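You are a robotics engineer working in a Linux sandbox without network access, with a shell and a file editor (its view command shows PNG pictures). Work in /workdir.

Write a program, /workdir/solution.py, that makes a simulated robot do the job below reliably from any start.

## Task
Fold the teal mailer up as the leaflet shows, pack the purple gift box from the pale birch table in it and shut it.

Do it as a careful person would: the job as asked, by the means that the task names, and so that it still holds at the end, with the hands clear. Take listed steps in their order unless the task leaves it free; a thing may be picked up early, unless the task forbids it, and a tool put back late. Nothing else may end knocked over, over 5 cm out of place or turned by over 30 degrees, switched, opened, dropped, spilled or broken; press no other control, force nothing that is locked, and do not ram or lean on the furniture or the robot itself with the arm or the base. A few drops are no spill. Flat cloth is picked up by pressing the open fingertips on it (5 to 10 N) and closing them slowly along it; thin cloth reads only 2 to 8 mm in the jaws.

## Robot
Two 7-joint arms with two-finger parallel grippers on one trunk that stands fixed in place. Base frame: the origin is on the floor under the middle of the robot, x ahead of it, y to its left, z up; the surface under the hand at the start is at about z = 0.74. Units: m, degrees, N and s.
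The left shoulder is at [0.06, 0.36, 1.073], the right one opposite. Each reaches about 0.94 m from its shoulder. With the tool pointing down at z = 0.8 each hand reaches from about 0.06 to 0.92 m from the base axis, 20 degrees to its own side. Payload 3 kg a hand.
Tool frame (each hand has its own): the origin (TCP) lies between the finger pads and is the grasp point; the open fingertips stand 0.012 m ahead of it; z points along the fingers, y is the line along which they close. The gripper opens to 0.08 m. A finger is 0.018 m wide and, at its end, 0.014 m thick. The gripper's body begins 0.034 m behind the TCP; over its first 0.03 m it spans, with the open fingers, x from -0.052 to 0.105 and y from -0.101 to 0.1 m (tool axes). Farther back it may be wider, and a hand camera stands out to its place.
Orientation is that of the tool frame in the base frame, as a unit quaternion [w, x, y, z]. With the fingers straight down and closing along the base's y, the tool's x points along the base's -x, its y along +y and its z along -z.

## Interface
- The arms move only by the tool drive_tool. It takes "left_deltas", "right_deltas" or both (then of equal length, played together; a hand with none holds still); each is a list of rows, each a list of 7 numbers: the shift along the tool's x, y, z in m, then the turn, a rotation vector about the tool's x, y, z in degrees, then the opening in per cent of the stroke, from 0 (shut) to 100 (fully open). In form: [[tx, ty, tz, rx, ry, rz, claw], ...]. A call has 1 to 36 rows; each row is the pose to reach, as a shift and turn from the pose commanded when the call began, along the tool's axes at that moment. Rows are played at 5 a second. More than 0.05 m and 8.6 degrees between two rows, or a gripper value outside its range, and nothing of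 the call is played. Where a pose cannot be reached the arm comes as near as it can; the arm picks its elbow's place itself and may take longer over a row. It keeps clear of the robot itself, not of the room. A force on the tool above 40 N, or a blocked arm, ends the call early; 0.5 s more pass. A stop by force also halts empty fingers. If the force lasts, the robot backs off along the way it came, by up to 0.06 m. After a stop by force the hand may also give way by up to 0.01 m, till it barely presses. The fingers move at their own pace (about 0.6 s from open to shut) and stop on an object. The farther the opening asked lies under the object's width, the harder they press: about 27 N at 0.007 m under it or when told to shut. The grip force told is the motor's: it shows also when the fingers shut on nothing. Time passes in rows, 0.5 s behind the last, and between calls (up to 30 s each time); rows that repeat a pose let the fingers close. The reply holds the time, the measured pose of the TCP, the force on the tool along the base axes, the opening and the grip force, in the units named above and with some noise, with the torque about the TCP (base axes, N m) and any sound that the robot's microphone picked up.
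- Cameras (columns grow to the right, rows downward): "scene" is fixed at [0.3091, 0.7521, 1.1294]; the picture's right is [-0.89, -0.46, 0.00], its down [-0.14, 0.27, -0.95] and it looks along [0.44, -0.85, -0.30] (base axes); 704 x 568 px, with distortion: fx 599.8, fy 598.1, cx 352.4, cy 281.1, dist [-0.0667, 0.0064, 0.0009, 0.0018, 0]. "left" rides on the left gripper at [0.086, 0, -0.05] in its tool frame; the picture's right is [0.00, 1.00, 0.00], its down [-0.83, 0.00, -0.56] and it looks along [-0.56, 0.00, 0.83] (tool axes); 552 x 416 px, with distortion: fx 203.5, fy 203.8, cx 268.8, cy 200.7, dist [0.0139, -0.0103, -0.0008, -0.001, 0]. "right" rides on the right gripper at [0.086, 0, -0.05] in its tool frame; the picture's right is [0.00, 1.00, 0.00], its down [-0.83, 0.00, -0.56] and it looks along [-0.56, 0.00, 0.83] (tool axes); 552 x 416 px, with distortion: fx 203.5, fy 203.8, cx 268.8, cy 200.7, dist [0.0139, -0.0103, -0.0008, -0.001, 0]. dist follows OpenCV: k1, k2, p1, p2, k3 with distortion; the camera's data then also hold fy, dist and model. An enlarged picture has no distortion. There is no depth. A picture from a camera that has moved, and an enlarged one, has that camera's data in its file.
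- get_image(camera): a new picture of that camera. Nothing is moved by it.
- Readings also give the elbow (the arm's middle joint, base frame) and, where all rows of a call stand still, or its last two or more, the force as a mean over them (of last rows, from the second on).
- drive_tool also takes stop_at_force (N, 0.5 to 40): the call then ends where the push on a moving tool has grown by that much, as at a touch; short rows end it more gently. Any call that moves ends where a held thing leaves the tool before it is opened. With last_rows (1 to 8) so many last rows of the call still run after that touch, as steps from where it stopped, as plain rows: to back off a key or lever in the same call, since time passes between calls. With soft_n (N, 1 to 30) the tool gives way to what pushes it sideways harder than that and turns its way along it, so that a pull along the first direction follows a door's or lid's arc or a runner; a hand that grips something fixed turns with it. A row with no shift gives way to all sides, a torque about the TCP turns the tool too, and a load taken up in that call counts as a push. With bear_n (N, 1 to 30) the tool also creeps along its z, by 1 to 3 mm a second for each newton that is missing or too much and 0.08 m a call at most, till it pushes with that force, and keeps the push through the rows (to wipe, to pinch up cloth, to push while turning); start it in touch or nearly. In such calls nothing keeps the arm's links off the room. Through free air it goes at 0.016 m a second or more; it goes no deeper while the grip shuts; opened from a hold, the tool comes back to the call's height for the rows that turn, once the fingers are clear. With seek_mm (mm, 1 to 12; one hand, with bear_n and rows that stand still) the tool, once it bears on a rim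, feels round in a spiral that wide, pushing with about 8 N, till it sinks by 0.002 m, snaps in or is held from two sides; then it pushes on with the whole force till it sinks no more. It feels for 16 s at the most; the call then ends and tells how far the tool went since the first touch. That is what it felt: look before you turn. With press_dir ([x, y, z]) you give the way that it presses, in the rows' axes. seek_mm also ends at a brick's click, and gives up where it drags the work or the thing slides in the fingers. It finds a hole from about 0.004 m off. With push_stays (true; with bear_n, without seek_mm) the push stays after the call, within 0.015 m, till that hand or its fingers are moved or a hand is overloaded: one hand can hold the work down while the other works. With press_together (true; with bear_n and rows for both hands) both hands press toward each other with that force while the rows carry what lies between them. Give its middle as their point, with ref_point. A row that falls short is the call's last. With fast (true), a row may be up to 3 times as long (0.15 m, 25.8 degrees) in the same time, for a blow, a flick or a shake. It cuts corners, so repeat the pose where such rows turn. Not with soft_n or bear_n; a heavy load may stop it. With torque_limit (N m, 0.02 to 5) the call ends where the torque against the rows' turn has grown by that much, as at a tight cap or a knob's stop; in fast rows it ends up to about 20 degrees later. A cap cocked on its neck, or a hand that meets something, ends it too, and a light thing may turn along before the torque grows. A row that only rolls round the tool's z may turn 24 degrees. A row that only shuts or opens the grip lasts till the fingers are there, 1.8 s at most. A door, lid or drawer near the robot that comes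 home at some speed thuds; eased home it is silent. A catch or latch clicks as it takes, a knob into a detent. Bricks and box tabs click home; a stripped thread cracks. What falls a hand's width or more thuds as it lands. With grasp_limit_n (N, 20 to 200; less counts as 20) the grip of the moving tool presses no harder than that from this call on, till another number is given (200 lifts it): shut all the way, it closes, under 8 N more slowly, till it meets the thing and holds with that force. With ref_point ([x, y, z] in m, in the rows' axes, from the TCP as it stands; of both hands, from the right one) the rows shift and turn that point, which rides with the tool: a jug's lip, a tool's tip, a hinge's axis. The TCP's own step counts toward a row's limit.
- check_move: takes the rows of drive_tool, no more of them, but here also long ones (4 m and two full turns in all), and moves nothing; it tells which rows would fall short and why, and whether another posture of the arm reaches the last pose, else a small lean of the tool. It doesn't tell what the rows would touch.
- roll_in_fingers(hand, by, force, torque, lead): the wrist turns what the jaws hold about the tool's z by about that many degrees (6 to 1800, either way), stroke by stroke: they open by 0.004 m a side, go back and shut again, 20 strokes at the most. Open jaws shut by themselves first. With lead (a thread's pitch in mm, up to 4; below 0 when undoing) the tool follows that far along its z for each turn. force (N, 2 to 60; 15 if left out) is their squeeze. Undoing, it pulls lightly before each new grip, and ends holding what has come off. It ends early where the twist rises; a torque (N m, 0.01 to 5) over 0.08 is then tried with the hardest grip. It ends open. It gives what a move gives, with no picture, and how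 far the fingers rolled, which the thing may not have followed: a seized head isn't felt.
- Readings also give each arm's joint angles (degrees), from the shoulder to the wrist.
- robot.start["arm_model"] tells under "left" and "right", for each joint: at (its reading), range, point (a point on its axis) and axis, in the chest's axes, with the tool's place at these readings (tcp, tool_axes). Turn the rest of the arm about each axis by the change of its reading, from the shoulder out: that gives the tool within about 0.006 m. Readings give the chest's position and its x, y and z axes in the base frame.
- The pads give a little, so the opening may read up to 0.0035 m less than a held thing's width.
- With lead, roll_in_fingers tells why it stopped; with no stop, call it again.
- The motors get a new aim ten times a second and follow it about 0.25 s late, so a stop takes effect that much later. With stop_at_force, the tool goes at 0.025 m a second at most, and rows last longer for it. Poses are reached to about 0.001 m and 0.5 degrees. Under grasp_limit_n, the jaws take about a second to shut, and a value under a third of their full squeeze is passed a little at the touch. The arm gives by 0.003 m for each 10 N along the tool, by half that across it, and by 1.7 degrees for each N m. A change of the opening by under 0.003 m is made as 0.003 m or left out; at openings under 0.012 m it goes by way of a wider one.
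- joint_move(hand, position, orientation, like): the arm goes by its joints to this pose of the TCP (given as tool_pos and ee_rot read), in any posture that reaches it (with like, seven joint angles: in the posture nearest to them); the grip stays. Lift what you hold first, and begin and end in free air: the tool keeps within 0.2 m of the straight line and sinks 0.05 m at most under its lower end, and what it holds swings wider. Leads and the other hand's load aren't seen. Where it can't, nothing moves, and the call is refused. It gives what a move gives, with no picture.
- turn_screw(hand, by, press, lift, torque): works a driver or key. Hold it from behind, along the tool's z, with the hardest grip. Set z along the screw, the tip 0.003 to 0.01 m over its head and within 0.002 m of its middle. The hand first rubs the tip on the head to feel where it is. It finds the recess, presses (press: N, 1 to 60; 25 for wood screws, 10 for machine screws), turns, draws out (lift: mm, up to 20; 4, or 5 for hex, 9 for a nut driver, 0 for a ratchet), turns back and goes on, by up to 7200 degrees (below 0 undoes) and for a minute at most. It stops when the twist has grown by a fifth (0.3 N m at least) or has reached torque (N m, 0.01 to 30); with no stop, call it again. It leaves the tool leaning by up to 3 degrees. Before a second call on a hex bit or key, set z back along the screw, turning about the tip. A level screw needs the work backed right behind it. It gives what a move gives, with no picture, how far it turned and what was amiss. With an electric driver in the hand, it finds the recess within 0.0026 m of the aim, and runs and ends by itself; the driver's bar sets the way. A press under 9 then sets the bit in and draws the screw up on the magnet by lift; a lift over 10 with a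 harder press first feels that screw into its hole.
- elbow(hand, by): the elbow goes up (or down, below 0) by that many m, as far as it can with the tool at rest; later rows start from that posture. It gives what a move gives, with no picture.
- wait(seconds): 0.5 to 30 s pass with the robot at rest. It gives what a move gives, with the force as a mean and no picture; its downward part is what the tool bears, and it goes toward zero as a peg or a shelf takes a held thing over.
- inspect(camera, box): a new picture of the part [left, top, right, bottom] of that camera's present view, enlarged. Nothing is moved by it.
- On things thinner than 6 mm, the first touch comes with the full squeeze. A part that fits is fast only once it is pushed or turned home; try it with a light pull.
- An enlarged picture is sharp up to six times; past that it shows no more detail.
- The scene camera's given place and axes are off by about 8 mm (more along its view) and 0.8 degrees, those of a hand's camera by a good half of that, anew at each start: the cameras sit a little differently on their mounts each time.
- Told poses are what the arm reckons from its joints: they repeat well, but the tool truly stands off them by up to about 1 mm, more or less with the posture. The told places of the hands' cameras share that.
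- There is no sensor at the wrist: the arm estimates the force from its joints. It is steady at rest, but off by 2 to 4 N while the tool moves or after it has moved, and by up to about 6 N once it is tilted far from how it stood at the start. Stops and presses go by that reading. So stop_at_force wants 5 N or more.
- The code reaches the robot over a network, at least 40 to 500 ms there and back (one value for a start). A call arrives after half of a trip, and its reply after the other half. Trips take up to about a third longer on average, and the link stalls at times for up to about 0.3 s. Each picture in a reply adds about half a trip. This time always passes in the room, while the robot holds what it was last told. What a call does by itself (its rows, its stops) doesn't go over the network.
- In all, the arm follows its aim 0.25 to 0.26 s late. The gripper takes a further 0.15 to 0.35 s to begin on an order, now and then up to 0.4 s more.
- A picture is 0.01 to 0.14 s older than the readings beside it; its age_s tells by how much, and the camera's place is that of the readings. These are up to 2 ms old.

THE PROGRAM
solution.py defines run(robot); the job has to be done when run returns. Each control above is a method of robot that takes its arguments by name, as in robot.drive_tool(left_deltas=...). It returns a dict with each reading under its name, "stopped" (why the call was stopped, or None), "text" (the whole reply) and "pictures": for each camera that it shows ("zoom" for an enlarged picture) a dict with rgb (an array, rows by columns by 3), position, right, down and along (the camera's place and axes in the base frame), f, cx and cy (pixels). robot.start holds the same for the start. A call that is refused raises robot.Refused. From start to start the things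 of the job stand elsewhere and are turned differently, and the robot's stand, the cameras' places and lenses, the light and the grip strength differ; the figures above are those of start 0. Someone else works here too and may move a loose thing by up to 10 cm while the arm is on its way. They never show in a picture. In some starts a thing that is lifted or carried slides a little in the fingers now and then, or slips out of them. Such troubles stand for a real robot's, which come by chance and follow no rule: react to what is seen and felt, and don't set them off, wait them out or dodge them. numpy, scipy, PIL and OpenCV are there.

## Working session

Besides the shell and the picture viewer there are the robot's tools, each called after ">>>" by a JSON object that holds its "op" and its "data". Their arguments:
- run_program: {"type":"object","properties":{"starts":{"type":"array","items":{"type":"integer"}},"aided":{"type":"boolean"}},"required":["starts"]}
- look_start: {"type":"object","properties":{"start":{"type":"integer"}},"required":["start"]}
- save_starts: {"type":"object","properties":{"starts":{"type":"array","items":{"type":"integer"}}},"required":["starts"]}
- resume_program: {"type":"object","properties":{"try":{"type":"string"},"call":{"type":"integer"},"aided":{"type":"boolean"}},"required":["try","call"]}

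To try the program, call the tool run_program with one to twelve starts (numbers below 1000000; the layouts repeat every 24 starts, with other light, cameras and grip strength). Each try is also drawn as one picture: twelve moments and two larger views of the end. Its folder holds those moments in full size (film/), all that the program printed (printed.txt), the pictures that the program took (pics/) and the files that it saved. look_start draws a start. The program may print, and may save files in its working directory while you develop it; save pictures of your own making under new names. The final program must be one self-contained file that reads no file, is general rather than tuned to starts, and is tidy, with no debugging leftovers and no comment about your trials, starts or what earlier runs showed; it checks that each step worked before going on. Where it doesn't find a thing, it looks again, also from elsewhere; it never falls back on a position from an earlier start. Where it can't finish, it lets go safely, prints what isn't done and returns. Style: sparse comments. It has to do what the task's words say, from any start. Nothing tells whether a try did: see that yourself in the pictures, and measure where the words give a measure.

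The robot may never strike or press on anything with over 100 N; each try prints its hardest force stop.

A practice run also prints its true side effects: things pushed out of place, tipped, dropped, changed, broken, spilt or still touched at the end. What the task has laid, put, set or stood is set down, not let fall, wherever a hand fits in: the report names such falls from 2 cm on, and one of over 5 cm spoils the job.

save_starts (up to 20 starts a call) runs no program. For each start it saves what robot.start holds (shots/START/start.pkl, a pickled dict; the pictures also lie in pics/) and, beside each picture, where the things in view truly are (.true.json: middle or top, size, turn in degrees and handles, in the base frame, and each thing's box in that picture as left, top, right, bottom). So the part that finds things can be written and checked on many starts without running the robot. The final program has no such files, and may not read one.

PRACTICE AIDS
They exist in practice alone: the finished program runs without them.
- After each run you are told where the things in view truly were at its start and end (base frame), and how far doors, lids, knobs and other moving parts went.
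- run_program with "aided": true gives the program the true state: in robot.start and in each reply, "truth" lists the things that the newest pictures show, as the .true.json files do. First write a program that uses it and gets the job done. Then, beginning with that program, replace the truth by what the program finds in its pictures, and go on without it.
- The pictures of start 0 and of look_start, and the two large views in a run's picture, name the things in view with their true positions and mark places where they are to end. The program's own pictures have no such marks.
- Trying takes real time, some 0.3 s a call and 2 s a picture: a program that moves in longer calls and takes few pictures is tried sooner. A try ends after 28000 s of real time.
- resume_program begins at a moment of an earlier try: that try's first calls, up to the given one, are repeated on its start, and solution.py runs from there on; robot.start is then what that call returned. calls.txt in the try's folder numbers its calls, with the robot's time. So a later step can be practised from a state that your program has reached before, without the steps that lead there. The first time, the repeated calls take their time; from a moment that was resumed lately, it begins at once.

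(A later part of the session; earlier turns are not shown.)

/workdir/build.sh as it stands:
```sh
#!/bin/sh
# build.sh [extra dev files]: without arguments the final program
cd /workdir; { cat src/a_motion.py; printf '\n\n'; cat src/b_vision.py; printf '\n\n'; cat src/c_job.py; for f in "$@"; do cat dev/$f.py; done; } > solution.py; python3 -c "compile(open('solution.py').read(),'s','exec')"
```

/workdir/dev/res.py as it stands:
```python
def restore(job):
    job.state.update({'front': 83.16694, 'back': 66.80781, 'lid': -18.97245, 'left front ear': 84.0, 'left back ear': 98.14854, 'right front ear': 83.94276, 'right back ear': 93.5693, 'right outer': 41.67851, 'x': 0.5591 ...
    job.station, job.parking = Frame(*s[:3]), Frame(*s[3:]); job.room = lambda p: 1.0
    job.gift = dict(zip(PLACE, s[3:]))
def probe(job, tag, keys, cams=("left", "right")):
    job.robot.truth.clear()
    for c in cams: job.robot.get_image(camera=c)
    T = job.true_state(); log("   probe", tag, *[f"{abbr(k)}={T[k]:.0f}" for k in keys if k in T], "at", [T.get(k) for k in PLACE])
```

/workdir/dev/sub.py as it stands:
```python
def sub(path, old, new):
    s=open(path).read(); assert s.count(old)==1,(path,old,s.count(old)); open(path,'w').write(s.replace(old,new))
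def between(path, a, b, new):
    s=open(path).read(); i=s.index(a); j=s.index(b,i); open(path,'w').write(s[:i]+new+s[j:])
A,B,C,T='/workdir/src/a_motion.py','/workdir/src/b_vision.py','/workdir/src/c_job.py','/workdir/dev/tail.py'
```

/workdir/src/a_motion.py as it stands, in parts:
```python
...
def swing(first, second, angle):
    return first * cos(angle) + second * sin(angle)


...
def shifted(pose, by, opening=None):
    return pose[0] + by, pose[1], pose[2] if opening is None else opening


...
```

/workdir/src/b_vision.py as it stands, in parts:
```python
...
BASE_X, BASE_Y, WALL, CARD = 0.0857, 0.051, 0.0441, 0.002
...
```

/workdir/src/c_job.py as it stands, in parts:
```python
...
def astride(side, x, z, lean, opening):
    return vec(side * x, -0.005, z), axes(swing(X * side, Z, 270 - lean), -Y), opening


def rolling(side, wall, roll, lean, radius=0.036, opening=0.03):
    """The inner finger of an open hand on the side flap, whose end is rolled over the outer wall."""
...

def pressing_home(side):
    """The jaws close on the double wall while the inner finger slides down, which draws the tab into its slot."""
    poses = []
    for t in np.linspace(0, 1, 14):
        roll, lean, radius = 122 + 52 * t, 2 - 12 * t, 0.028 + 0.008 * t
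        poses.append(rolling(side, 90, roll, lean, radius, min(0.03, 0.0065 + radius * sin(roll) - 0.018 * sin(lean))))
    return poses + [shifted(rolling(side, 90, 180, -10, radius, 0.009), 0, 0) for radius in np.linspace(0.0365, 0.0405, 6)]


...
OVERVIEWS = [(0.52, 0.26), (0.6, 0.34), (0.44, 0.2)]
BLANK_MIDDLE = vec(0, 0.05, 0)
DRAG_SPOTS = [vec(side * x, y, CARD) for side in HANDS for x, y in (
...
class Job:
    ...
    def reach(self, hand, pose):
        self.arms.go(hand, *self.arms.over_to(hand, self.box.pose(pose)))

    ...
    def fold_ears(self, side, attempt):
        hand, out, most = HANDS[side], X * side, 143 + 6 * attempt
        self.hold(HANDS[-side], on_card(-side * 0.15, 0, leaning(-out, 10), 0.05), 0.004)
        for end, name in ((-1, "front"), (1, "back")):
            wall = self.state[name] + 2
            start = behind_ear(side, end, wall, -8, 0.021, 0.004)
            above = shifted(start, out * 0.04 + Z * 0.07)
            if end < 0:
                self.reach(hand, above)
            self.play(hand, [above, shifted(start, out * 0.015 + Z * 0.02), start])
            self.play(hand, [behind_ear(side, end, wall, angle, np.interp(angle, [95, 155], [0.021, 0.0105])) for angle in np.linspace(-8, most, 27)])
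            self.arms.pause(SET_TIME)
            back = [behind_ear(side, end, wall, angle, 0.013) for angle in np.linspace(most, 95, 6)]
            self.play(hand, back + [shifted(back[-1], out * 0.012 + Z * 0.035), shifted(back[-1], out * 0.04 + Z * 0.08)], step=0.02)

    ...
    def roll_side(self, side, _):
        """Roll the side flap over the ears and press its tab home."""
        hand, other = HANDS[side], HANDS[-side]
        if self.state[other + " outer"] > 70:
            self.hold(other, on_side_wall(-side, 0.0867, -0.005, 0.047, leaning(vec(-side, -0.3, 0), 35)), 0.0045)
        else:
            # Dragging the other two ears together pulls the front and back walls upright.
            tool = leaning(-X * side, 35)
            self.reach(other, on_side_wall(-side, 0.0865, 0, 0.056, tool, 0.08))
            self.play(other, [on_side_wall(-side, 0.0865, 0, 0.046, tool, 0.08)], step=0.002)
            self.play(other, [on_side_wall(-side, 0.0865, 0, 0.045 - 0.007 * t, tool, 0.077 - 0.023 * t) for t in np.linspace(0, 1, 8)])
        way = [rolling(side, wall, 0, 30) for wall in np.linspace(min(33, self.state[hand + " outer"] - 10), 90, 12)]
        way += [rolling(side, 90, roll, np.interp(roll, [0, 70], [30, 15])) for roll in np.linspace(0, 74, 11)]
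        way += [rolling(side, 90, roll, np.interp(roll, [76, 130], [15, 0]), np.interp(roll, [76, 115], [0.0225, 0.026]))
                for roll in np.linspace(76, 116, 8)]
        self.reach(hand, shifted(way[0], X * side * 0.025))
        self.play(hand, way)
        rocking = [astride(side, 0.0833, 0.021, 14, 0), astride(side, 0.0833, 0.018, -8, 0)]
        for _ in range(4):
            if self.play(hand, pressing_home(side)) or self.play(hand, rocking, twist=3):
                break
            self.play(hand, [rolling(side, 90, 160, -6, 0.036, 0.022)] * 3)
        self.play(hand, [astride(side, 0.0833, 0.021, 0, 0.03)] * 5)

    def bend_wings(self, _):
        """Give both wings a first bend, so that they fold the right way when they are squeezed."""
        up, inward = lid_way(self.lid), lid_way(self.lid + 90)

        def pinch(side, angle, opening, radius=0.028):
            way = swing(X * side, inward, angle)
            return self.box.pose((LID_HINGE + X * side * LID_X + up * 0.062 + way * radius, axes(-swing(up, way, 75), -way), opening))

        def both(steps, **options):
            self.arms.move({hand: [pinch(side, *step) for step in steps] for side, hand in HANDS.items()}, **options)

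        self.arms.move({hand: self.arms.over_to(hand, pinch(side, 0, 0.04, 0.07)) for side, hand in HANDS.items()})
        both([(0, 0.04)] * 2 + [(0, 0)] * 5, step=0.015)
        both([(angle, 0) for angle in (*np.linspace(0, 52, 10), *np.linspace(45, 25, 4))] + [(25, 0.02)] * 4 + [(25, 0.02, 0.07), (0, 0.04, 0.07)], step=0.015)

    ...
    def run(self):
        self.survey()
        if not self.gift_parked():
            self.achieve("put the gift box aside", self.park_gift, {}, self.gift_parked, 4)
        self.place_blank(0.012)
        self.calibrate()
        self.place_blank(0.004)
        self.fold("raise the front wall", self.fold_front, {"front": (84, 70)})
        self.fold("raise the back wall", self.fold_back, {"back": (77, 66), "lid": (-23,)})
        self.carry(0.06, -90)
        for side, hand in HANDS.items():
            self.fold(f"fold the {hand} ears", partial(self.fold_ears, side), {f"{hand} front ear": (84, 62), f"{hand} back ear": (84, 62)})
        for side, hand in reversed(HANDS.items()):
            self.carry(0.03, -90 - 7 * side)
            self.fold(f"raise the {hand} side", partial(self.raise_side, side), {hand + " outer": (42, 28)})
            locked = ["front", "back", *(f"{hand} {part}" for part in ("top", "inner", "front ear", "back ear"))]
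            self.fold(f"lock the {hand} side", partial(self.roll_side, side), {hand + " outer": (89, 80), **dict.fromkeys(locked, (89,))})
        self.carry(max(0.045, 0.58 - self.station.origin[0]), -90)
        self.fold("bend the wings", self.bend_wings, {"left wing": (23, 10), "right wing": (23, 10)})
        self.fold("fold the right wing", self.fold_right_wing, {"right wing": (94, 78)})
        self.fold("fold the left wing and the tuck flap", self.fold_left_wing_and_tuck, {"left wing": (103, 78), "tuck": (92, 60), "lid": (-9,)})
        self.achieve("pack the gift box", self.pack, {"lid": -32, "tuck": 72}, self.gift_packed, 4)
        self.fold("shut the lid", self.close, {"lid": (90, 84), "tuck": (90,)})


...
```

```bash
cd /workdir; python3 - <<'E'
exec(open('/workdir/dev/sub.py').read())
sub(C,'def pressing_home','''def rolling_up(side, wall):
    """From a flap that is raised but still straight to an upright wall with its end rolled over."""
    return ([rolling(side, angle, 0, 30) for angle in np.linspace(wall, 90, 12)]
            + [rolling(side, 90, roll, np.interp(roll, [0, 70], [30, 15])) for roll in np.linspace(0, 74, 11)]
            + [rolling(side, 90, roll, np.interp(roll, [76, 130], [15, 0]), np.interp(roll, [76, 115], [0.0225, 0.026]))
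               for roll in np.linspace(76, 116, 8)])


def righting(side):
    """The same for a flap that has sprung back half rolled: the outer finger pushes its corner."""
    def at(wall, lean, opening):
        x, _, z = X * (BASE_X + CARD / 2) + swing(X, Z, wall) * WALL - swing(X, Z, -lean) * opening / 2
        return astride(side, x, z + 0.003, lean, opening)

    return ([at(wall, 28, 0.08) for wall in np.linspace(35, 90, 10)] + [at(90, 28, opening) for opening in np.linspace(0.08, 0.031, 9)]
            + [at(90, lean, 0.031) for lean in np.linspace(28, 4, 7)])


def pressing_home''')
between(C,'''        way = [rolling(side, wall, 0, 30) for''','''    def bend_wings''','''        half_rolled = self.state[hand + " top"] + self.state[hand + " inner"] > 75
        way = righting(side) if half_rolled else rolling_up(side, min(33, self.state[hand + " outer"] - 10))
        self.reach(hand, shifted(way[0], X * side * 0.025))
        self.play(hand, way)
        rocking = [astride(side, 0.0833, 0.021, 14, 0), astride(side, 0.0833, 0.018, -8, 0)]
        easing = [rolling(side, 90, 160, -6, 0.036, 0.022)] * 3
        for way in [pressing_home(side), rocking, rocking, easing] * 4:
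            if self.play(hand, way, twist=3):
                break
        self.play(hand, [astride(side, 0.0833, 0.021, 0, 0.03)] * 5)

''')
sub(C,'''            wall = self.state[name] + 2
''','''            wall = (self.state[name] + RESTING[name]) / 2 + 1
''')
sub(C,'''{"front": (84, 70)}''','''{"front": (RESTING["front"], 70)}''')
sub(C,'''{"back": (77, 66),''','''{"back": (RESTING["back"], 66),''')
sub(C,'''BLANK_MIDDLE = ''','''RESTING = {"front": 84, "back": 77}
BLANK_MIDDLE = ''')
E
cat > dev/x.py <<'E'
K = ["front", "back", "lid", "right front ear", "right back ear", "right outer", "right top", "right inner"]
def main(job):
    restore(job); job.state.update({"x": 0.5613, "y": 0.007, "yaw": -97.3, "right outer": 62, "right top": 57, "right inner": 49, "front": 84, "back": 75})
    play = job.play
    def p(hand, poses, **o):
        r = play(hand, poses, **o)
        if hand == "right": probe(job, f"{hand} n={len(poses)} click={r}", K, ("right", "scene"))
        return r
    job.play = p
    job.roll_side(1, 0)
E
./build.sh tail res x
```

```text
(no output)
```

>>> {"op": "resume_program", "data": {"try": "059_start11", "call": 195, "aided": true}}

```text
start 11: the program ran to its end; ended at 598 s after 61 calls; force stops 0; side effects: po box right side is still touched; po box right inner is still touched; picture: runs/062_start11/film.png
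truly, at the start (base frame, m): teal mailer middle [0.676, -0.016, 0.741], turned 173.0 degrees; gift box middle [0.64, -0.297, 0.75], turned 82.0 degrees; teal mailer inside top [0.675, -0.02, 0.742], turned 173.0 degrees; teal mailer right lid wing middle [0.564, -0.15, 0.741], turned to 0.0 degrees (shut 90.0, open 0.0); teal mailer tuck flap middle [0.648, -0.228, 0.741], turned to -0.0 degrees (shut 90.0, open 0.0); teal mailer right back ear middle [0.562, -0.073, 0.741], turned to 0.0 degrees (shut 90.0, open 0.0); teal mailer lid middle [0.657, -0.16, 0.741], turned to -0.0 degrees (shut 90.0, open 0.0); teal mailer right front ear middle [0.581, 0.068, 0.741], turned to -0.0 degrees (shut 90.0, open 0.0); gift box middle [0.74, -0.33, 0.75], turned 3.0 degrees; teal mailer back wall middle [0.666, -0.088, 0.741], turned to -0.0 degrees (shut 90.0, open 0.0); teal mailer right inner wall middle [0.521, 0.004, 0.741], turned to -0.0 degrees (shut 90.0, open 0.0); teal mailer front wall middle [0.685, 0.056, 0.741], turned to 0.0 degrees (shut 90.0, open 0.0); teal mailer right wall top middle [0.545, 0.001, 0.741], turned to -0.0 degrees (shut 90.0, open 0.0); teal mailer right outer wall middle [0.569, -0.002, 0.741], turned to -0.0 degrees (shut 90.0, open 0.0); gift box middle [0.74, 0.35, 0.75], turned 5.0 degrees; teal mailer left lid wing middle [0.749, -0.174, 0.741], turned to 0.0 degrees (shut 90.0, open 0.0)
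truly, at the end (base frame, m): teal mailer middle [0.562, -0.004, 0.741], turned -99.0 degrees; gift box middle [0.601, -0.384, 0.75], turned 89.0 degrees; teal mailer inside top [0.566, -0.005, 0.742], turned -99.0 degrees; teal mailer right inner wall middle [0.551, -0.075, 0.771], turned to 99.2 degrees (shut 90.0, open 0.0); teal mailer right outer wall middle [0.549, -0.09, 0.763], turned to 87.7 degrees (shut 90.0, open 0.0); teal mailer right front ear middle [0.517, -0.082, 0.764], turned to 89.0 degrees (shut 90.0, open 0.0); teal mailer right wall top middle [0.549, -0.089, 0.787], turned to 48.0 degrees (shut 90.0, open 0.0); teal mailer right back ear middle [0.581, -0.092, 0.764], turned to 89.0 degrees (shut 90.0, open 0.0); teal mailer left front ear middle [0.543, 0.084, 0.764], turned to 86.5 degrees (shut 90.0, open 0.0); teal mailer left outer wall middle [0.578, 0.102, 0.741], turned to 0.1 degrees (shut 90.0, open 0.0); teal mailer left back ear middle [0.606, 0.074, 0.764], turned to 88.5 degrees (shut 90.0, open 0.0); teal mailer left wall top middle [0.581, 0.126, 0.741], turned to 0.7 degrees (shut 90.0, open 0.0); teal mailer left inner wall middle [0.585, 0.15, 0.742], turned to 0.5 degrees (shut 90.0, open 0.0); teal mailer front wall middle [0.508, 0.004, 0.762], turned to 82.7 degrees (shut 90.0, open 0.0); teal mailer back wall middle [0.615, -0.012, 0.763], turned to 81.7 degrees (shut 90.0, open 0.0); teal mailer left lid wing middle [0.657, 0.075, 0.83], turned to 1.2 degrees (shut 90.0, open 0.0)
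truly, parts that move: teal mailer right lid wing turns from 90 (shut) to 0 (open) degrees: 0 at the start, 0 to 0 on the way, 0 at the end; teal mailer tuck flap turns from 90 (shut) to 0 (open) degrees: -0 at the start, -0 to 1.3 on the way, 1.3 at the end; teal mailer right back ear turns from 90 (shut) to 0 (open) degrees: 0 at the start, 0 to 93.8 on the way, 89 at the end; teal mailer lid turns from 90 (shut) to 0 (open) degrees: -0 at the start, -33.9 to -0 on the way, -33.9 at the end; teal mailer right front ear turns from 90 (shut) to 0 (open) degrees: -0 at the start, -0 to 91 on the way, 89 at the end; teal mailer back wall turns from 90 (shut) to 0 (open) degrees: -0 at the start, -0 to 83.7 on the way, 81.7 at the end; teal mailer right inner wall turns from 90 (shut) to 0 (open) degrees: -0 at the start, -0 to 123.1 on the way, 99.2 at the end; teal mailer front wall turns from 90 (shut) to 0 (open) degrees: 0 at the start, 0 to 90 on the way, 82.7 at the end
Done 58 597.1
```

```bash
cd /workdir; cut -c1-170 runs/062*/log.txt | tail -n +3
```

```text
#3 t=514.7 drive n=8 l p=[0.5736 0.0999 0.7911] F=[0.0, 0.6, 7.8] w=0.0537 g=0.1 q=[-52  83  68 119 -68  40 -48] 
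#4 t=519.0 drive n=18 r p=[ 0.5413 -0.1045  0.7865] F=[1.4, 0.5, 0.1] w=0.0799 g=0.2 q=[-54  79  66 127 -86  38  73] 
#5 t=525.0 drive n=26 r p=[ 0.5463 -0.0635  0.7882] F=[0.1, 0.0, 1.8] w=0.0313 g=0.2 q=[-36  70  68 117 -79  58  82] 
   probe right n=26 click=False fr=90 ba=84 rfe=89 rbe=88 ro=80 rt=38 ri=85 at [0.562, 0.014, -98.0]
#8 t=530.4 drive n=20 r p=[ 0.5457 -0.073   0.7625] F=[-1.1, -0.7, 12.7] w=0.0082 g=33.5 q=[-27  68  65 112 -78  68  84] 
   probe right n=20 click=False fr=89 ba=82 rfe=90 rbe=90 ro=91 rt=59 ri=120 at [0.562, 0.009, -98.0]
#11 t=535.1 drive n=16 r p=[ 0.5455 -0.0752  0.7609] F=[0.4, -1.7, 6.7] w=0.0075 g=33.8 q=[-29  68  64 113 -78  66  83] 
   probe right n=2 click=False fr=89 ba=82 rfe=90 rbe=90 ro=91 rt=64 ri=116 at [0.561, 0.007, -98.0]
#14 t=539.8 drive n=16 r p=[ 0.5454 -0.0756  0.7597] F=[0.3, -3.4, 3.4] w=0.0071 g=34.1 q=[-29  69  65 113 -78  66  83] 
   probe right n=2 click=False fr=89 ba=82 rfe=90 rbe=90 ro=91 rt=62 ri=118 at [0.562, 0.006, -98.0]
#17 t=541.8 drive n=3 r p=[ 0.5457 -0.0696  0.7655] F=[-0.7, -1.2, -0.8] w=0.0224 g=0.3 q=[-29  68  65 113 -78  66  83] 
   probe right n=3 click=False fr=89 ba=81 rfe=89 rbe=89 ro=89 rt=54 ri=106 at [0.562, 0.007, -98.0]
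#20 t=547.6 drive n=22 r p=[ 0.5458 -0.0734  0.7636] F=[-2.5, -4.4, 16.8] w=0.0085 g=19.5 q=[-27  67  64 111 -77  69  84] 
   probe right n=20 click=False fr=89 ba=81 rfe=90 rbe=90 ro=91 rt=59 ri=121 at [0.562, 0.008, -98.0]
#23 t=552.3 drive n=16 r p=[ 0.5452 -0.0744  0.7613] F=[-0.4, -0.9, 5.6] w=0.0075 g=29.9 q=[-29  68  64 113 -78  66  83] 
   probe right n=2 click=False fr=89 ba=82 rfe=90 rbe=90 ro=91 rt=63 ri=117 at [0.561, 0.008, -98.0]
#26 t=557.2 drive n=16 r p=[ 0.545  -0.0755  0.7601] F=[0.1, -2.4, 5.8] w=0.0075 g=30.0 q=[-29  68  64 113 -78  66  83] 
   probe right n=2 click=False fr=89 ba=82 rfe=90 rbe=90 ro=91 rt=61 ri=119 at [0.561, 0.007, -98.0]
#29 t=559.2 drive n=3 r p=[ 0.5456 -0.0697  0.7648] F=[-0.5, -0.3, -0.1] w=0.0218 g=0.0 q=[-29  68  65 113 -78  66  83] 
   probe right n=3 click=False fr=89 ba=81 rfe=89 rbe=89 ro=89 rt=53 ri=108 at [0.561, 0.007, -98.0]
#32 t=565.6 drive n=22 r p=[ 0.5467 -0.0739  0.7662] F=[-2.6, -4.9, 21.3] w=0.0082 g=34.2 q=[-27  67  64 112 -77  68  84] 
   probe right n=20 click=False fr=89 ba=78 rfe=90 rbe=90 ro=90 rt=58 ri=122 at [0.562, 0.008, -98.0]
#35 t=570.2 drive n=16 r p=[ 0.5466 -0.0746  0.7638] F=[-3.7, -3.4, 13.7] w=0.0075 g=32.4 q=[-29  68  65 113 -78  66  83] 
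   probe right n=2 click=False fr=89 ba=81 rfe=90 rbe=90 ro=90 rt=64 ri=116 at [0.562, 0.008, -98.0]
#38 t=574.9 drive n=16 r p=[ 0.5461 -0.0749  0.7622] F=[-1.4, -2.1, 9.6] w=0.0075 g=31.5 q=[-29  68  64 113 -78  66  83] 
   probe right n=2 click=False fr=88 ba=81 rfe=90 rbe=90 ro=91 rt=60 ri=120 at [0.562, 0.007, -98.0]
#41 t=577.4 drive n=3 r p=[ 0.5457 -0.0701  0.7649] F=[-1.4, -2.0, -1.9] w=0.0221 g=0.8 q=[-29  68  65 113 -78  65  83] 
   probe right n=3 click=False fr=86 ba=80 rfe=89 rbe=90 ro=90 rt=50 ri=109 at [0.563, 0.005, -99.0]
#44 t=583.3 drive n=22 r p=[ 0.5465 -0.0729  0.7664] F=[-4.0, -3.5, 21.9] w=0.0082 g=33.8 q=[-27  67  65 112 -77  68  84] 
   probe right n=20 click=False fr=83 ba=79 rfe=90 rbe=90 ro=90 rt=57 ri=122 at [0.564, 0.009, -98.0]
#47 t=587.9 drive n=16 r p=[ 0.5462 -0.0741  0.7648] F=[1.2, -1.0, 15.3] w=0.0088 g=34.1 q=[-29  67  64 113 -77  66  83] 
   probe right n=2 click=False fr=83 ba=81 rfe=90 rbe=90 ro=91 rt=64 ri=116 at [0.565, 0.009, -98.0]
#50 t=592.6 drive n=16 r p=[ 0.5464 -0.0742  0.7637] F=[-1.0, -1.9, 14.0] w=0.0088 g=33.9 q=[-28  67  64 113 -77  66  83] 
   probe right n=2 click=False fr=83 ba=82 rfe=90 rbe=90 ro=91 rt=62 ri=118 at [0.565, 0.008, -98.0]
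#53 t=594.6 drive n=3 r p=[ 0.5457 -0.0702  0.765 ] F=[-0.6, -2.6, -0.5] w=0.0221 g=0.9 q=[-29  68  65 113 -78  66  83] 
   probe right n=3 click=False fr=83 ba=82 rfe=91 rbe=91 ro=91 rt=53 ri=108 at [0.564, 0.006, -99.0]
#56 t=597.1 drive n=5 r p=[ 0.545  -0.0757  0.76  ] F=[0.7, -0.8, -1.4] w=0.0303 g=0.0 q=[-33  69  65 116 -80  59  82] 
   probe right n=5 click=False fr=83 ba=82 rfe=89 rbe=89 ro=88 rt=48 ri=99 at [0.562, -0.004, -99.0]
```

```bash
cd /workdir; ls; wc -l src/*.py; cat build.sh; cat src/a_motion.py
```

```text
build.sh
dev
mk.sh
pics
runs
shots
solution.py
src
start0
tmp
  202 src/a_motion.py
  329 src/b_vision.py
  607 src/c_job.py
 1138 total
#!/bin/sh
# build.sh [extra dev files]: without arguments the final program
cd /workdir; { cat src/a_motion.py; printf '\n\n'; cat src/b_vision.py; printf '\n\n'; cat src/c_job.py; for f in "$@"; do cat dev/$f.py; done; } > solution.py; python3 -c "compile(open('solution.py').read(),'s','exec')"
"""Fold the teal mailer, pack the purple gift box in it and shut the lid.

The mailer's frame has its origin under the middle of the base, y towards the lid and z up.
A pose is (TCP position, tool axes, opening). Lengths are in metres, angles in degrees.
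"""
import re
from contextlib import suppress
from functools import partial

import cv2
import numpy as np
from scipy.spatial.transform import Rotation

TABLE = 0.74
X, Y, Z = np.eye(3)
HANDS = {-1: "left", 1: "right"}
TIP, HALF_FINGER, FINGER = 0.012, 0.009, 0.0135
INNER_TIP = np.array([-HALF_FINGER, 0, TIP])
OUTER_TIP = np.array([HALF_FINGER, 0, TIP])
HEEL = np.array([-0.052, 0, -0.046])
SHOULDERS = {"left": np.array([0.06, 0.36, 1.073]), "right": np.array([0.06, -0.36, 1.073])}
ELBOW_OUT = [-83, 51, 98, 137, -57, 68, 50]
TRAVEL_Z = TABLE + 0.24
SET_TIME = 7


class Setback(Exception):
    """A move did not go as planned; the step may be tried again."""


class Unfinished(Exception):
    """The job cannot be completed."""


def sin(angle):
    return np.sin(np.radians(angle))


def cos(angle):
    return np.cos(np.radians(angle))


def wrap(angle, period=360):
    return (angle + period / 2) % period - period / 2


def norm(vector):
    return float(np.linalg.norm(vector))


def vec(*parts):
    return np.array(parts, float)


def turn(vector):
    return Rotation.from_rotvec(np.radians(vector)).as_matrix()


def swing(first, second, angle):
    return first * cos(angle) + second * sin(angle)


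def axes(fingers, camera_side):
    z = fingers / norm(fingers)
    x = camera_side - z * (camera_side @ z)
    x = x / norm(x)
    return np.column_stack([x, np.cross(z, x), z])


def leaning(side, angle):
    """Fingers down, with the wrist and the camera tipped towards the given side."""
    side = side / norm(side)
    return axes(-swing(Z, side, angle), side)


def touching(point, tool, part, opening=0.0):
    """The pose that puts a part of the hand at a point."""
    return point - tool @ part, tool, opening


def standing(point, tool, opening=0.0):
    """The pose that puts the lowest edge of the fingertips at a point."""
    return touching(point, tool, Z * TIP - vec(HALF_FINGER, FINGER, 0) * np.sign(tool[2].round(2)), opening)


def shifted(pose, by, opening=None):
    return pose[0] + by, pose[1], pose[2] if opening is None else opening


def within_reach(hand, pose):
    fingers = pose[1][:, 2]
    wrist = pose[0] - fingers * 0.21 - SHOULDERS[hand]
    return np.hypot(wrist @ fingers, norm(np.cross(wrist, fingers)) - 0.088) < 0.7


class Frame:
    def __init__(self, x, y, yaw):
        self.origin, self.yaw, self.axes = vec(x, y, TABLE), yaw, turn(Z * yaw)

    def point(self, local):
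        return self.origin + local @ self.axes.T

    def local(self, point):
        return (point - self.origin) @ self.axes

    def pose(self, local):
        return self.point(local[0]), self.axes @ local[1], local[2]

    def child(self, x, y, yaw):
        return Frame(*self.point(vec(x, y, 0))[:2], self.yaw + yaw)


class Arms:
    """Keeps each hand's aim apart from the pose that the robot has as commanded, which a stop resets."""

    def __init__(self, robot):
        self.robot, self.reply = robot, robot.start
        self.aim = {hand: self.measured(hand) for hand in HANDS.values()}
        self.commanded, self.posture = dict(self.aim), {}

    def measured(self, hand):
        w, x, y, z = self.reply[hand + "_ee_rot"]
        return vec(*self.reply[hand + "_tool_pos"]), Rotation.from_quat([x, y, z, w]).as_matrix(), self.opening(hand)

    def opening(self, hand):
        return self.reply[hand + "_width"]

    def gripping(self, hand):
        return self.reply[hand + "_finger_force"] > 8

    def force(self, hand):
        return vec(*self.reply[hand + "_wrist_force"])

    def _rows(self, hand, way, step, twist):
        rows, (start, tool, _) = [], self.commanded[hand]
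        for end, end_tool, opening in way:
            spin = np.degrees(Rotation.from_matrix(tool.T @ end_tool).as_rotvec())
            count = max(1, int(np.ceil(max(norm(end - start) / step, norm(spin) / twist) - 1e-6)))
            rows += [(start + (end - start) * t, tool @ turn(spin * t), opening) for t in np.arange(1, count + 1) / count]
            start, tool = end, end_tool
        return rows

    def _deltas(self, hand, rows):
        start, tool, _ = self.commanded[hand]
        return [[*(tool.T @ (p - start)).tolist(), *np.degrees(Rotation.from_matrix(tool.T @ r).as_rotvec()).tolist(),
                 float(np.clip(opening / 0.0008, 0, 100))] for p, r, opening in rows]

    def move(self, ways, step=0.04, twist=8.0, carrying=False, **options):
        """Take each hand through its poses; tells whether a click was heard."""
        restore = {hand: [pose] for hand, pose in self.aim.items() if pose is not self.commanded[hand]}
        rows = {hand: self._rows(hand, way, step, twist) for hand, way in {**restore, **ways}.items()}
        count, clicked = max(map(len, rows.values())), False
        rows = {hand: r + r[-1:] * (count - len(r)) for hand, r in rows.items()}
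        for first in range(0, count, 36):
            part = {hand: r[first:first + 36] for hand, r in rows.items()}
            self.reply = self.robot.drive_tool(**{hand + "_deltas": self._deltas(hand, r) for hand, r in part.items()}, **options)
            clicked |= "click" in self.reply["text"]
            stopped = self.reply["stopped"] or ("out of reach" if "out of reach" in self.reply["text"] else None)
            if stopped:
                self.posture = {}
                self.commanded = {hand: shifted(self.measured(hand), 0, 0.0 if self.gripping(hand) else None) for hand in self.aim}
                self.aim.update({hand: self.commanded[hand] for hand in ways})
                slip = re.search(r"row (\d+).*left the tool", stopped)
                if carrying or not slip:
                    raise Setback(stopped)
                played = min(first + int(slip[1]), count - 1)
                return self.move({hand: r[played:] for hand, r in rows.items()}, step, twist, **options) or clicked
            for hand, r in part.items():
                self.aim[hand] = self.commanded[hand] = r[-1]
        return clicked

    def go(self, hand, *way, **options):
        return self.move({hand: way}, **options)

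    def over_to(self, hand, pose):
        """The way to a pose by the travelling height, slowing down at its end."""
        here = self.aim[hand]
        above = [shifted(p, Z * max(0, TRAVEL_Z - p[0][2])) for p in (here, pose)]
        return [*above, above[1], shifted(pose, Z * 0.012), shifted(pose, Z * 0.003), pose]

    def grip(self, hand, opening, **options):
        self.go(hand, *[shifted(self.aim[hand], 0, opening)] * 6, **options)

    def pause(self, seconds):
        self.reply = self.robot.wait(seconds=seconds)

    def settle(self, hand, pose):
        """Reach a pose with the elbow out, so that the arms keep clear of each other."""
        x, y, z, w = Rotation.from_matrix(pose[1]).as_quat()
        self.reply = self.robot.joint_move(hand=hand, position=pose[0].tolist(), orientation=[w, x, y, z], like=ELBOW_OUT)
        self.aim[hand] = self.commanded[hand] = pose[0], pose[1], self.aim[hand][2]
        self.posture[hand] = vec(*self.reply[hand + "_joint angles"])

    def retire(self, poses):
        try:
            self.move({hand: self.over_to(hand, pose)[:2] + [pose] for hand, pose in poses.items()})
        except Setback:
            if min(self.aim[hand][0][2] for hand in poses) < TRAVEL_Z - 0.02:
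                raise
        for hand, pose in poses.items():
            if hand not in self.posture or np.abs(self.reply[hand + "_joint angles"] - self.posture[hand]).max() > 15:
                self.settle(hand, pose)
```

```bash
cd /workdir; cat src/b_vision.py
```

```text
# The blank: each panel has its parent, a point and the direction of its crease, and its flat outline.
BASE_X, BASE_Y, WALL, CARD = 0.0857, 0.051, 0.0441, 0.002
LID_HINGE = vec(0, 0.0516, 0.0445)
LID_LENGTH, LID_X, WING, TUCK = 0.0995, 0.078, 0.035, 0.038
GIFT = vec(0.089, 0.051, 0.021)


def mirrored(half):
    return half + [(-x, y) for x, y in half[::-1] if x]


def strip(start, end, start_width, end_width):
    return [(start, -start_width), (end, -end_width), (end, end_width), (start, start_width)]


def blank_panels():
    ear = [(0.0835, 0.0945), (0.1055, 0.093), (0.131, 0.078), (0.131, 0.0577), (0.1267, 0.0537), (0.0835, 0.0537)]
    wing = [(0.078, 0.0965), (0.087, 0.1), (0.095, 0.107), (0.102, 0.117), (0.113, 0.138), (0.113, 0.177), (0.078, 0.189)]
    notch = [(0.011 * cos(a), -0.096 + 0.011 * sin(a)) for a in (0, 45, 90)]
    corner = [(0.0488 + 0.024 * cos(a), 0.208 + 0.024 * sin(a)) for a in (0, 22.5, 45, 67.5, 90)]
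    panels = {
        "base": (None, (0, 0), X, strip(-BASE_X, BASE_X, BASE_Y, BASE_Y)),
        "front": ("base", (0, -BASE_Y), -X, mirrored([(0.0845, -BASE_Y), (0.0845, -0.096)] + notch)),
        "back": ("base", (0, BASE_Y), X, mirrored([(0.0845, BASE_Y), (0.0845, 0.0945)])),
        "lid": ("back", (0, 0.0945), X, mirrored([(LID_X, 0.0945), (LID_X, 0.194)])),
        "tuck": ("lid", (0, 0.194), X, mirrored([(0.0728, 0.194)] + corner)),
    }
    for side, name in HANDS.items():
        for part, parent, crease, outline in (
            ("front ear", "front", 0.0835, [(x, -y) for x, y in ear]),
            ("back ear", "back", 0.0835, ear),
            ("wing", "lid", LID_X, wing),
            ("outer", "base", BASE_X, strip(BASE_X, 0.1298, 0.052, 0.052)),
            ("top", name + " outer", 0.1298, strip(0.1298, 0.1345, 0.05, 0.049)),
            ("inner", name + " top", 0.1345, strip(0.1345, 0.1776, 0.049, 0.046)),
        ):
            panels[f"{name} {part}"] = parent, (side * crease, 0), -side * Y, [(side * x, y) for x, y in outline]
    return {name: (parent, vec(*point, CARD / 2), axis, np.c_[outline, np.full(len(outline), CARD / 2)])
            for name, (parent, point, axis, outline) in panels.items()}


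PANELS = blank_panels()
CREASES = [name for name in PANELS if name != "base"]
PLACE = ["x", "y", "yaw"]
MOUNT = {hand: [f"{hand} camera {i}" for i in range(6)] for hand in HANDS.values()}


def frame_of(state):
    return Frame(*(state[key] for key in PLACE))


def rodrigues(vector):
    return cv2.Rodrigues(np.radians(vector))[0]


def mailer_faces(state):
    """Each panel's outline and its half thickness, as a vector along its normal."""
    frame = frame_of(state)
    placed, faces = {None: (frame.axes, frame.origin)}, []
    for name, (parent, point, axis, outline) in PANELS.items():
        spin, shift = placed[parent]
        fold = rodrigues(axis * state.get(name, 0.0))
        spin, shift = placed[name] = spin @ fold, shift + spin @ (point - fold @ point)
        faces.append((outline @ spin.T + shift, spin[:, 2] * CARD / 2))
    return faces


def gift_faces(state):
    foot = vec((-1, -1, 0), (1, -1, 0), (1, 1, 0), (-1, 1, 0)) * GIFT / 2
    low = frame_of(state).point(foot) + Z * state.get("lift", 0.0)
    high = low + Z * GIFT[2]
    return [(high, 0 * Z)] + [(np.array([low[i - 1], low[i], high[i], high[i - 1]]), 0 * Z) for i in range(4)]


def corners_of(faces):
    return np.vstack([corners for corners, _ in faces])


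def hand_parts(opening):
    """Corner points of the fingers and of the gripper's body, in the tool frame."""
    sections = ((0.012, -0.002, 0.017, 0.014), (0.014, -0.002, 0.03, -0.025), (0.014, 0, 0.05, -0.04))
    finger = vec(*[(x * half, opening / 2 + y, z) for half, *ys, z in sections for x in (-1, 1) for y in ys])
    return finger, finger * vec(1, -1, 1), vec(*[(x, y, z) for x, z in ((-0.02, -0.03), (0.02, -0.06)) for y in (-0.2, 0.2)])


def tealness(rgb):
    red, green, blue = np.moveaxis(rgb, -1, 0)
    return (0.5 * (green + blue) - red) / (0.5 * (green + blue) + red + 16) - 0.06


def purpleness(rgb):
    red, green, blue = np.moveaxis(rgb, -1, 0)
    return (np.minimum(red, blue) - green) / (np.minimum(red, blue) + green + 16) - 0.03


def mailerness(rgb):
    """Teal, leaving open what lies behind the gift."""
    return np.where(purpleness(rgb) > 0, np.nan, tealness(rgb))


def birchness(rgb):
    return np.where(tealness(rgb) < -0.04, 1.3 * rgb[..., 1] - rgb[..., 2], np.nan)


def sample(image, pixels):
    pixels = np.float32(pixels)
    return cv2.remap(image, pixels[..., 0], pixels[..., 1], cv2.INTER_LINEAR, borderValue=[np.nan] * 3)


class View:
    """A hand camera's picture. A state may hold corrections to the camera's mount, in the tool's axes."""

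    def __init__(self, picture, hand, pose):
        self.rgb = cv2.GaussianBlur(np.float32(picture["rgb"]), (0, 0), 0.7)
        self.hand, self.tcp, self.tool = hand, pose[0], pose[1]
        self.centre = vec(*picture["position"])
        self.axes = vec(picture["right"], picture["down"], picture["along"])
        self.focal = vec(picture["f"], picture.get("fy", picture["f"]))
        self.middle = vec(picture["cx"], picture["cy"])
        self.lens = picture.get("dist", np.zeros(5))
        self.size = vec(*self.rgb.shape[1::-1])
        for part in hand_parts(pose[2]):
            hidden = cv2.convexHull(np.int32(self.project(self.tcp + part @ self.tool.T, {})))
            cv2.fillConvexPoly(self.rgb, hidden, [np.nan] * 3)

    def camera(self, state):
        error = vec(*(state.get(key, 0.0) for key in MOUNT[self.hand]))
        return self.centre + self.tool @ error[:3], self.axes @ rodrigues(self.tool @ error[3:]).T

    def project(self, points, state):
        centre, looking = self.camera(state)
        seen = (points - centre) @ looking.T
        x, y = np.moveaxis(np.clip(seen[..., :2] / np.maximum(seen[..., 2:], 1e-3), -1.7, 1.7), -1, 0)
        k1, k2, p1, p2, k3 = self.lens
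        r2 = np.minimum(x * x + y * y, 3)
        radial = 1 + r2 * (k1 + r2 * (k2 + r2 * k3))
        bent = np.stack([x * radial + 2 * p1 * x * y + p2 * (r2 + 2 * x * x),
                         y * radial + 2 * p2 * x * y + p1 * (r2 + 2 * y * y)], -1)
        return bent * self.focal + self.middle

    def outlines(self, faces, state):
        """The faces' corners on the side that the camera sees."""
        return [corners + half * np.sign(half @ (self.centre - corners[0])) for corners, half in faces]

    def paint(self, faces, state, scale=1.0):
        canvas = np.zeros(np.int32(self.size[::-1] * scale), np.uint8)
        outlines = self.outlines(faces, state)
        pixels = np.int32(((self.project(np.vstack(outlines), state) + 0.5) * scale - 0.5) * 16)
        for polygon in np.split(pixels, np.cumsum([len(o) for o in outlines[:-1]])):
            cv2.fillPoly(canvas, [polygon], 1, shift=4)
        return canvas


class Tracker:
    """Fits the outline of a thing to the pixels of its colour in some views."""

    COARSE = 0.25

    def __init__(self, faces, colour, views):
        self.faces, self.views = faces, views
        self.scores = [np.float32(colour(view.rgb)) for view in views]
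        self.signs = [cv2.resize(np.nan_to_num(np.sign(score)), tuple(np.int32(view.size * self.COARSE)), interpolation=cv2.INTER_AREA)
                      for score, view in zip(self.scores, views)]

    def overlap(self, state):
        faces = self.faces(state)
        return sum(float((view.paint(faces, state, self.COARSE) * signs).sum()) for view, signs in zip(self.views, self.signs))

    def cover(self, state):
        """The share of the thing's area that has its colour."""
        faces = self.faces(state)
        seen = np.concatenate([signs[view.paint(faces, state, self.COARSE) > 0] for view, signs in zip(self.views, self.signs)])
        return (seen > 0).sum() / max(np.count_nonzero(seen), 1)

    def search(self, state, steps):
        """Climb towards the best overlap, one value at a time, with shrinking steps."""
        best = self.overlap(state)
        for scale in (1, 1, 0.5, 0.25):
            for key, step in steps.items():
                for trial in [{**state, key: state[key] + step * scale * n} for n in (-1, 1, -2, 2)]:
                    score = self.overlap(trial)
                    if score > best + 1:
                        best, state = score, trial
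        return state

    def _edges(self, view, score, state, reach):
        """Points on the outline, with the way out of it and how far that way the colour ends."""
        faces = self.faces(state)
        outlines = view.outlines(faces, state)
        corners = np.vstack(outlines)
        pixels = view.project(corners, state)
        first, mixes, normals = 0, [], []
        for outline in outlines:
            index = first + np.arange(len(outline))
            first += len(outline)
            sense = np.sign(cv2.contourArea(np.float32(pixels[index]), True))
            for a, b in zip(index, np.roll(index, -1)):
                along = pixels[b] - pixels[a]
                count = int(norm(corners[b] - corners[a]) / 0.004) if norm(along) > 5 else 0
                for t in (np.arange(count) + 0.5) / max(count, 1):
                    mixes.append((a, b, t))
                    normals.append(sense * vec(along[1], -along[0]) / norm(along))
        (a, b, t), normals = np.array(mixes).T, np.array(normals)
        blend = np.zeros((len(t), len(corners)))
        blend[np.arange(len(t)), np.int32(a)], blend[np.arange(len(t)), np.int32(b)] = 1 - t, t
        points = blend @ corners
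        pixels = view.project(points, state)
        metre = view.focal[0] / np.maximum((points - view.centre) @ view.axes[2], 0.02)

        def across(image, offsets):
            return sample(image, pixels[:, None] + normals[:, None] * (offsets * metre[:, None])[..., None])

        canvas = np.float32(view.paint(faces, state))
        rim = (across(canvas, vec(0.0025, 0.004, 0.006)) < 0.5).all(1) & (across(canvas, vec(-0.002, -0.004)) > 0.5).all(1)
        offsets = np.linspace(-reach, reach, 41)
        values = across(score, offsets)
        rim &= np.isfinite(values).all(1)
        inside, outside = values[:, :-1], values[:, 1:]
        with np.errstate(invalid="ignore", divide="ignore"):
            ends = np.where((inside > 0) & (outside <= 0), offsets[:-1] + inside / (inside - outside) * reach / 20, np.inf)
        gaps = ends[np.arange(len(ends)), np.abs(ends).argmin(1)]
        found = rim & np.isfinite(gaps)
        targets = pixels[found] + normals[found] * (gaps * metre)[found, None]
        return blend[found], normals[found] / metre[found, None], targets, gaps[rim]

    def refine(self, state, spreads):
        """Least squares on the outline; the spreads tell which values may change, and by about how much."""
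        keys, spread = list(spreads), vec(*spreads.values())
        change = np.zeros(len(keys))

        def changed(by):
            return {**state, **{key: state.get(key, 0.0) + value for key, value in zip(keys, by * spread)}}

        for reach in (0.012, 0.008, 0.005, 0.003, 0.003):
            edges = [self._edges(view, score, changed(change), reach) for view, score in zip(self.views, self.scores)]

            def misses(by):
                trial = changed(by)
                faces = self.faces(trial)
                return np.concatenate([
                    ((view.project(blend @ np.vstack(view.outlines(faces, trial)), trial) - targets) * normals).sum(1)
                    for view, (blend, normals, targets, _) in zip(self.views, edges)]) / 0.002

            miss = misses(change)
            slope = np.column_stack([(misses(change + 0.01 * unit) - miss) / 0.01 for unit in np.eye(len(keys))])
            step = np.zeros(len(keys))
            for _ in range(5):
                weight = 1 / (1 + ((miss + slope @ step) * 0.002 / (reach / 4)) ** 2)
                step = -np.linalg.solve(slope.T * weight @ slope + np.eye(len(keys)), slope.T * weight @ miss + change)
            change = change + step
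        return changed(change)

    def agreement(self, state):
        """The share of the outline that lies on a colour edge."""
        gaps = np.concatenate([self._edges(view, score, state, 0.003)[3] for view, score in zip(self.views, self.scores)])
        return float((np.abs(gaps) < 0.002).mean()) if len(gaps) > 20 else 0.0


def loose_creases(state, changed):
    """The creases that can be seen and may have moved."""
    locked = [hand for hand in HANDS.values() if state[hand + " outer"] > 70]
    fast = [f"{hand} {part}" for hand in locked for part in ("top", "inner", "front ear", "back ear")]
    if any(state[hand + " outer"] > 20 for hand in HANDS.values()):
        fast += ["front", "back"]
    return [crease for crease in CREASES if (crease in changed or crease == "lid" and state["back"] > 20) and crease not in fast]


def fit_mailer(views, guesses, changed):
    """The state that fits best, starting from some guesses, and how well it fits."""
    tracker = Tracker(mailer_faces, mailerness, views)
    found = [tracker.search(guess, {"x": 0.006, "y": 0.006, "yaw": 3, **dict.fromkeys(loose_creases(guess, changed), 8)}) for guess in guesses]
    best = max(found, key=tracker.overlap)
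    state = tracker.refine(best, {"x": 0.01, "y": 0.01, "yaw": 3, **dict.fromkeys(loose_creases(best, changed), 6)})
    return state, tracker.cover(state)


class Plan:
    """The table as seen from straight above, put together from some views."""

    CELL = 0.002
    XS, YS = np.arange(0.3, 1.05, CELL), np.arange(-0.65, 0.75, CELL)

    def __init__(self, views, state, height=0.0):
        self.points = np.stack([*np.meshgrid(self.XS, self.YS, indexing="ij"), np.full((len(self.XS), len(self.YS)), TABLE + height)], -1)
        self.layers = np.array([sample(view.rgb, view.project(self.points, state)) for view in views])

    def share(self, test):
        """In which part of the views that show a place it passes a test."""
        with np.errstate(invalid="ignore"):
            return test(self.layers).sum(0) / np.maximum(np.isfinite(self.layers[..., 0]).sum(0), 1)

    def patches(self, mask, smallest):
        """The points of each connected patch, largest first."""
        count, labels, stats, _ = cv2.connectedComponentsWithStats(cv2.morphologyEx(np.uint8(mask), cv2.MORPH_CLOSE, np.ones((5, 5))))
        areas = stats[:, cv2.CC_STAT_AREA] * self.CELL ** 2
        return [self.points[labels == i] for i in sorted(range(1, count), key=lambda i: -areas[i]) if areas[i] > smallest]

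    def near_edge(self, behind):
        """A frame on the table's near edge, with x pointing onto the table."""
        birch = birchness(self.layers)
        columns = np.abs(self.YS - 0.05) < 0.35
        rise = (birch[:, 4:] - birch[:, :-4])[:, self.XS[2:-2] < behind][:, :, columns]
        rise = np.float32(np.nan_to_num(np.clip(rise, 0, 80)).mean(0))
        best = []
        for slope in np.arange(-0.15, 0.151, 0.005):
            rows = np.arange(len(rise))[:, None] + slope * self.YS[columns] / self.CELL
            score = np.nan_to_num(sample(rise, np.stack(np.broadcast_arrays(np.arange(rise.shape[1]), rows), -1))).mean(1)
            top = np.flatnonzero(score > 0.6 * score.max())
            top = top[np.abs(top - score.argmax()) < 4]
            best.append((score.max(), np.average(self.XS[2:][top], weights=score[top] + 1e-9), slope))
        strength, x, slope = max(best)
        return Frame(x, 0, -np.degrees(np.arctan(slope))) if strength > 10 else None

    def room(self, edge):
        """A function that tells how far a point is from other things and from the table's far and side edges."""
        depth, along, _ = np.moveaxis(edge.local(self.points), -1, 0)
        near = (np.abs(depth - 0.1) < 0.08) & (np.abs(along) < 0.3)
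        clear = cv2.dilate(np.uint8(self.share(lambda rgb: np.fmax(tealness(rgb), purpleness(rgb)) > 0) > 0), np.ones((7, 7))) > 0
        clear |= depth < 0.02
        for rgb in self.layers:
            birch, tint = birchness(rgb), rgb / (rgb.sum(-1, keepdims=True) + 1)
            usual = near & np.isfinite(birch)
            alike = np.linalg.norm(tint - np.median(tint[usual], 0), axis=-1) < 0.035
            clear |= alike & (birch > 0.62 * np.median(birch[usual])) | (rgb[..., 1] > 235) & (rgb[..., 2] > 160)
        clear = cv2.morphologyEx(np.uint8(clear), cv2.MORPH_CLOSE, np.ones((7, 7)))
        distance = cv2.distanceTransform(clear, cv2.DIST_L2, 5) * self.CELL
        return lambda point: distance[np.abs(self.XS - point[0]).argmin(), np.abs(self.YS - point[1]).argmin()]
```

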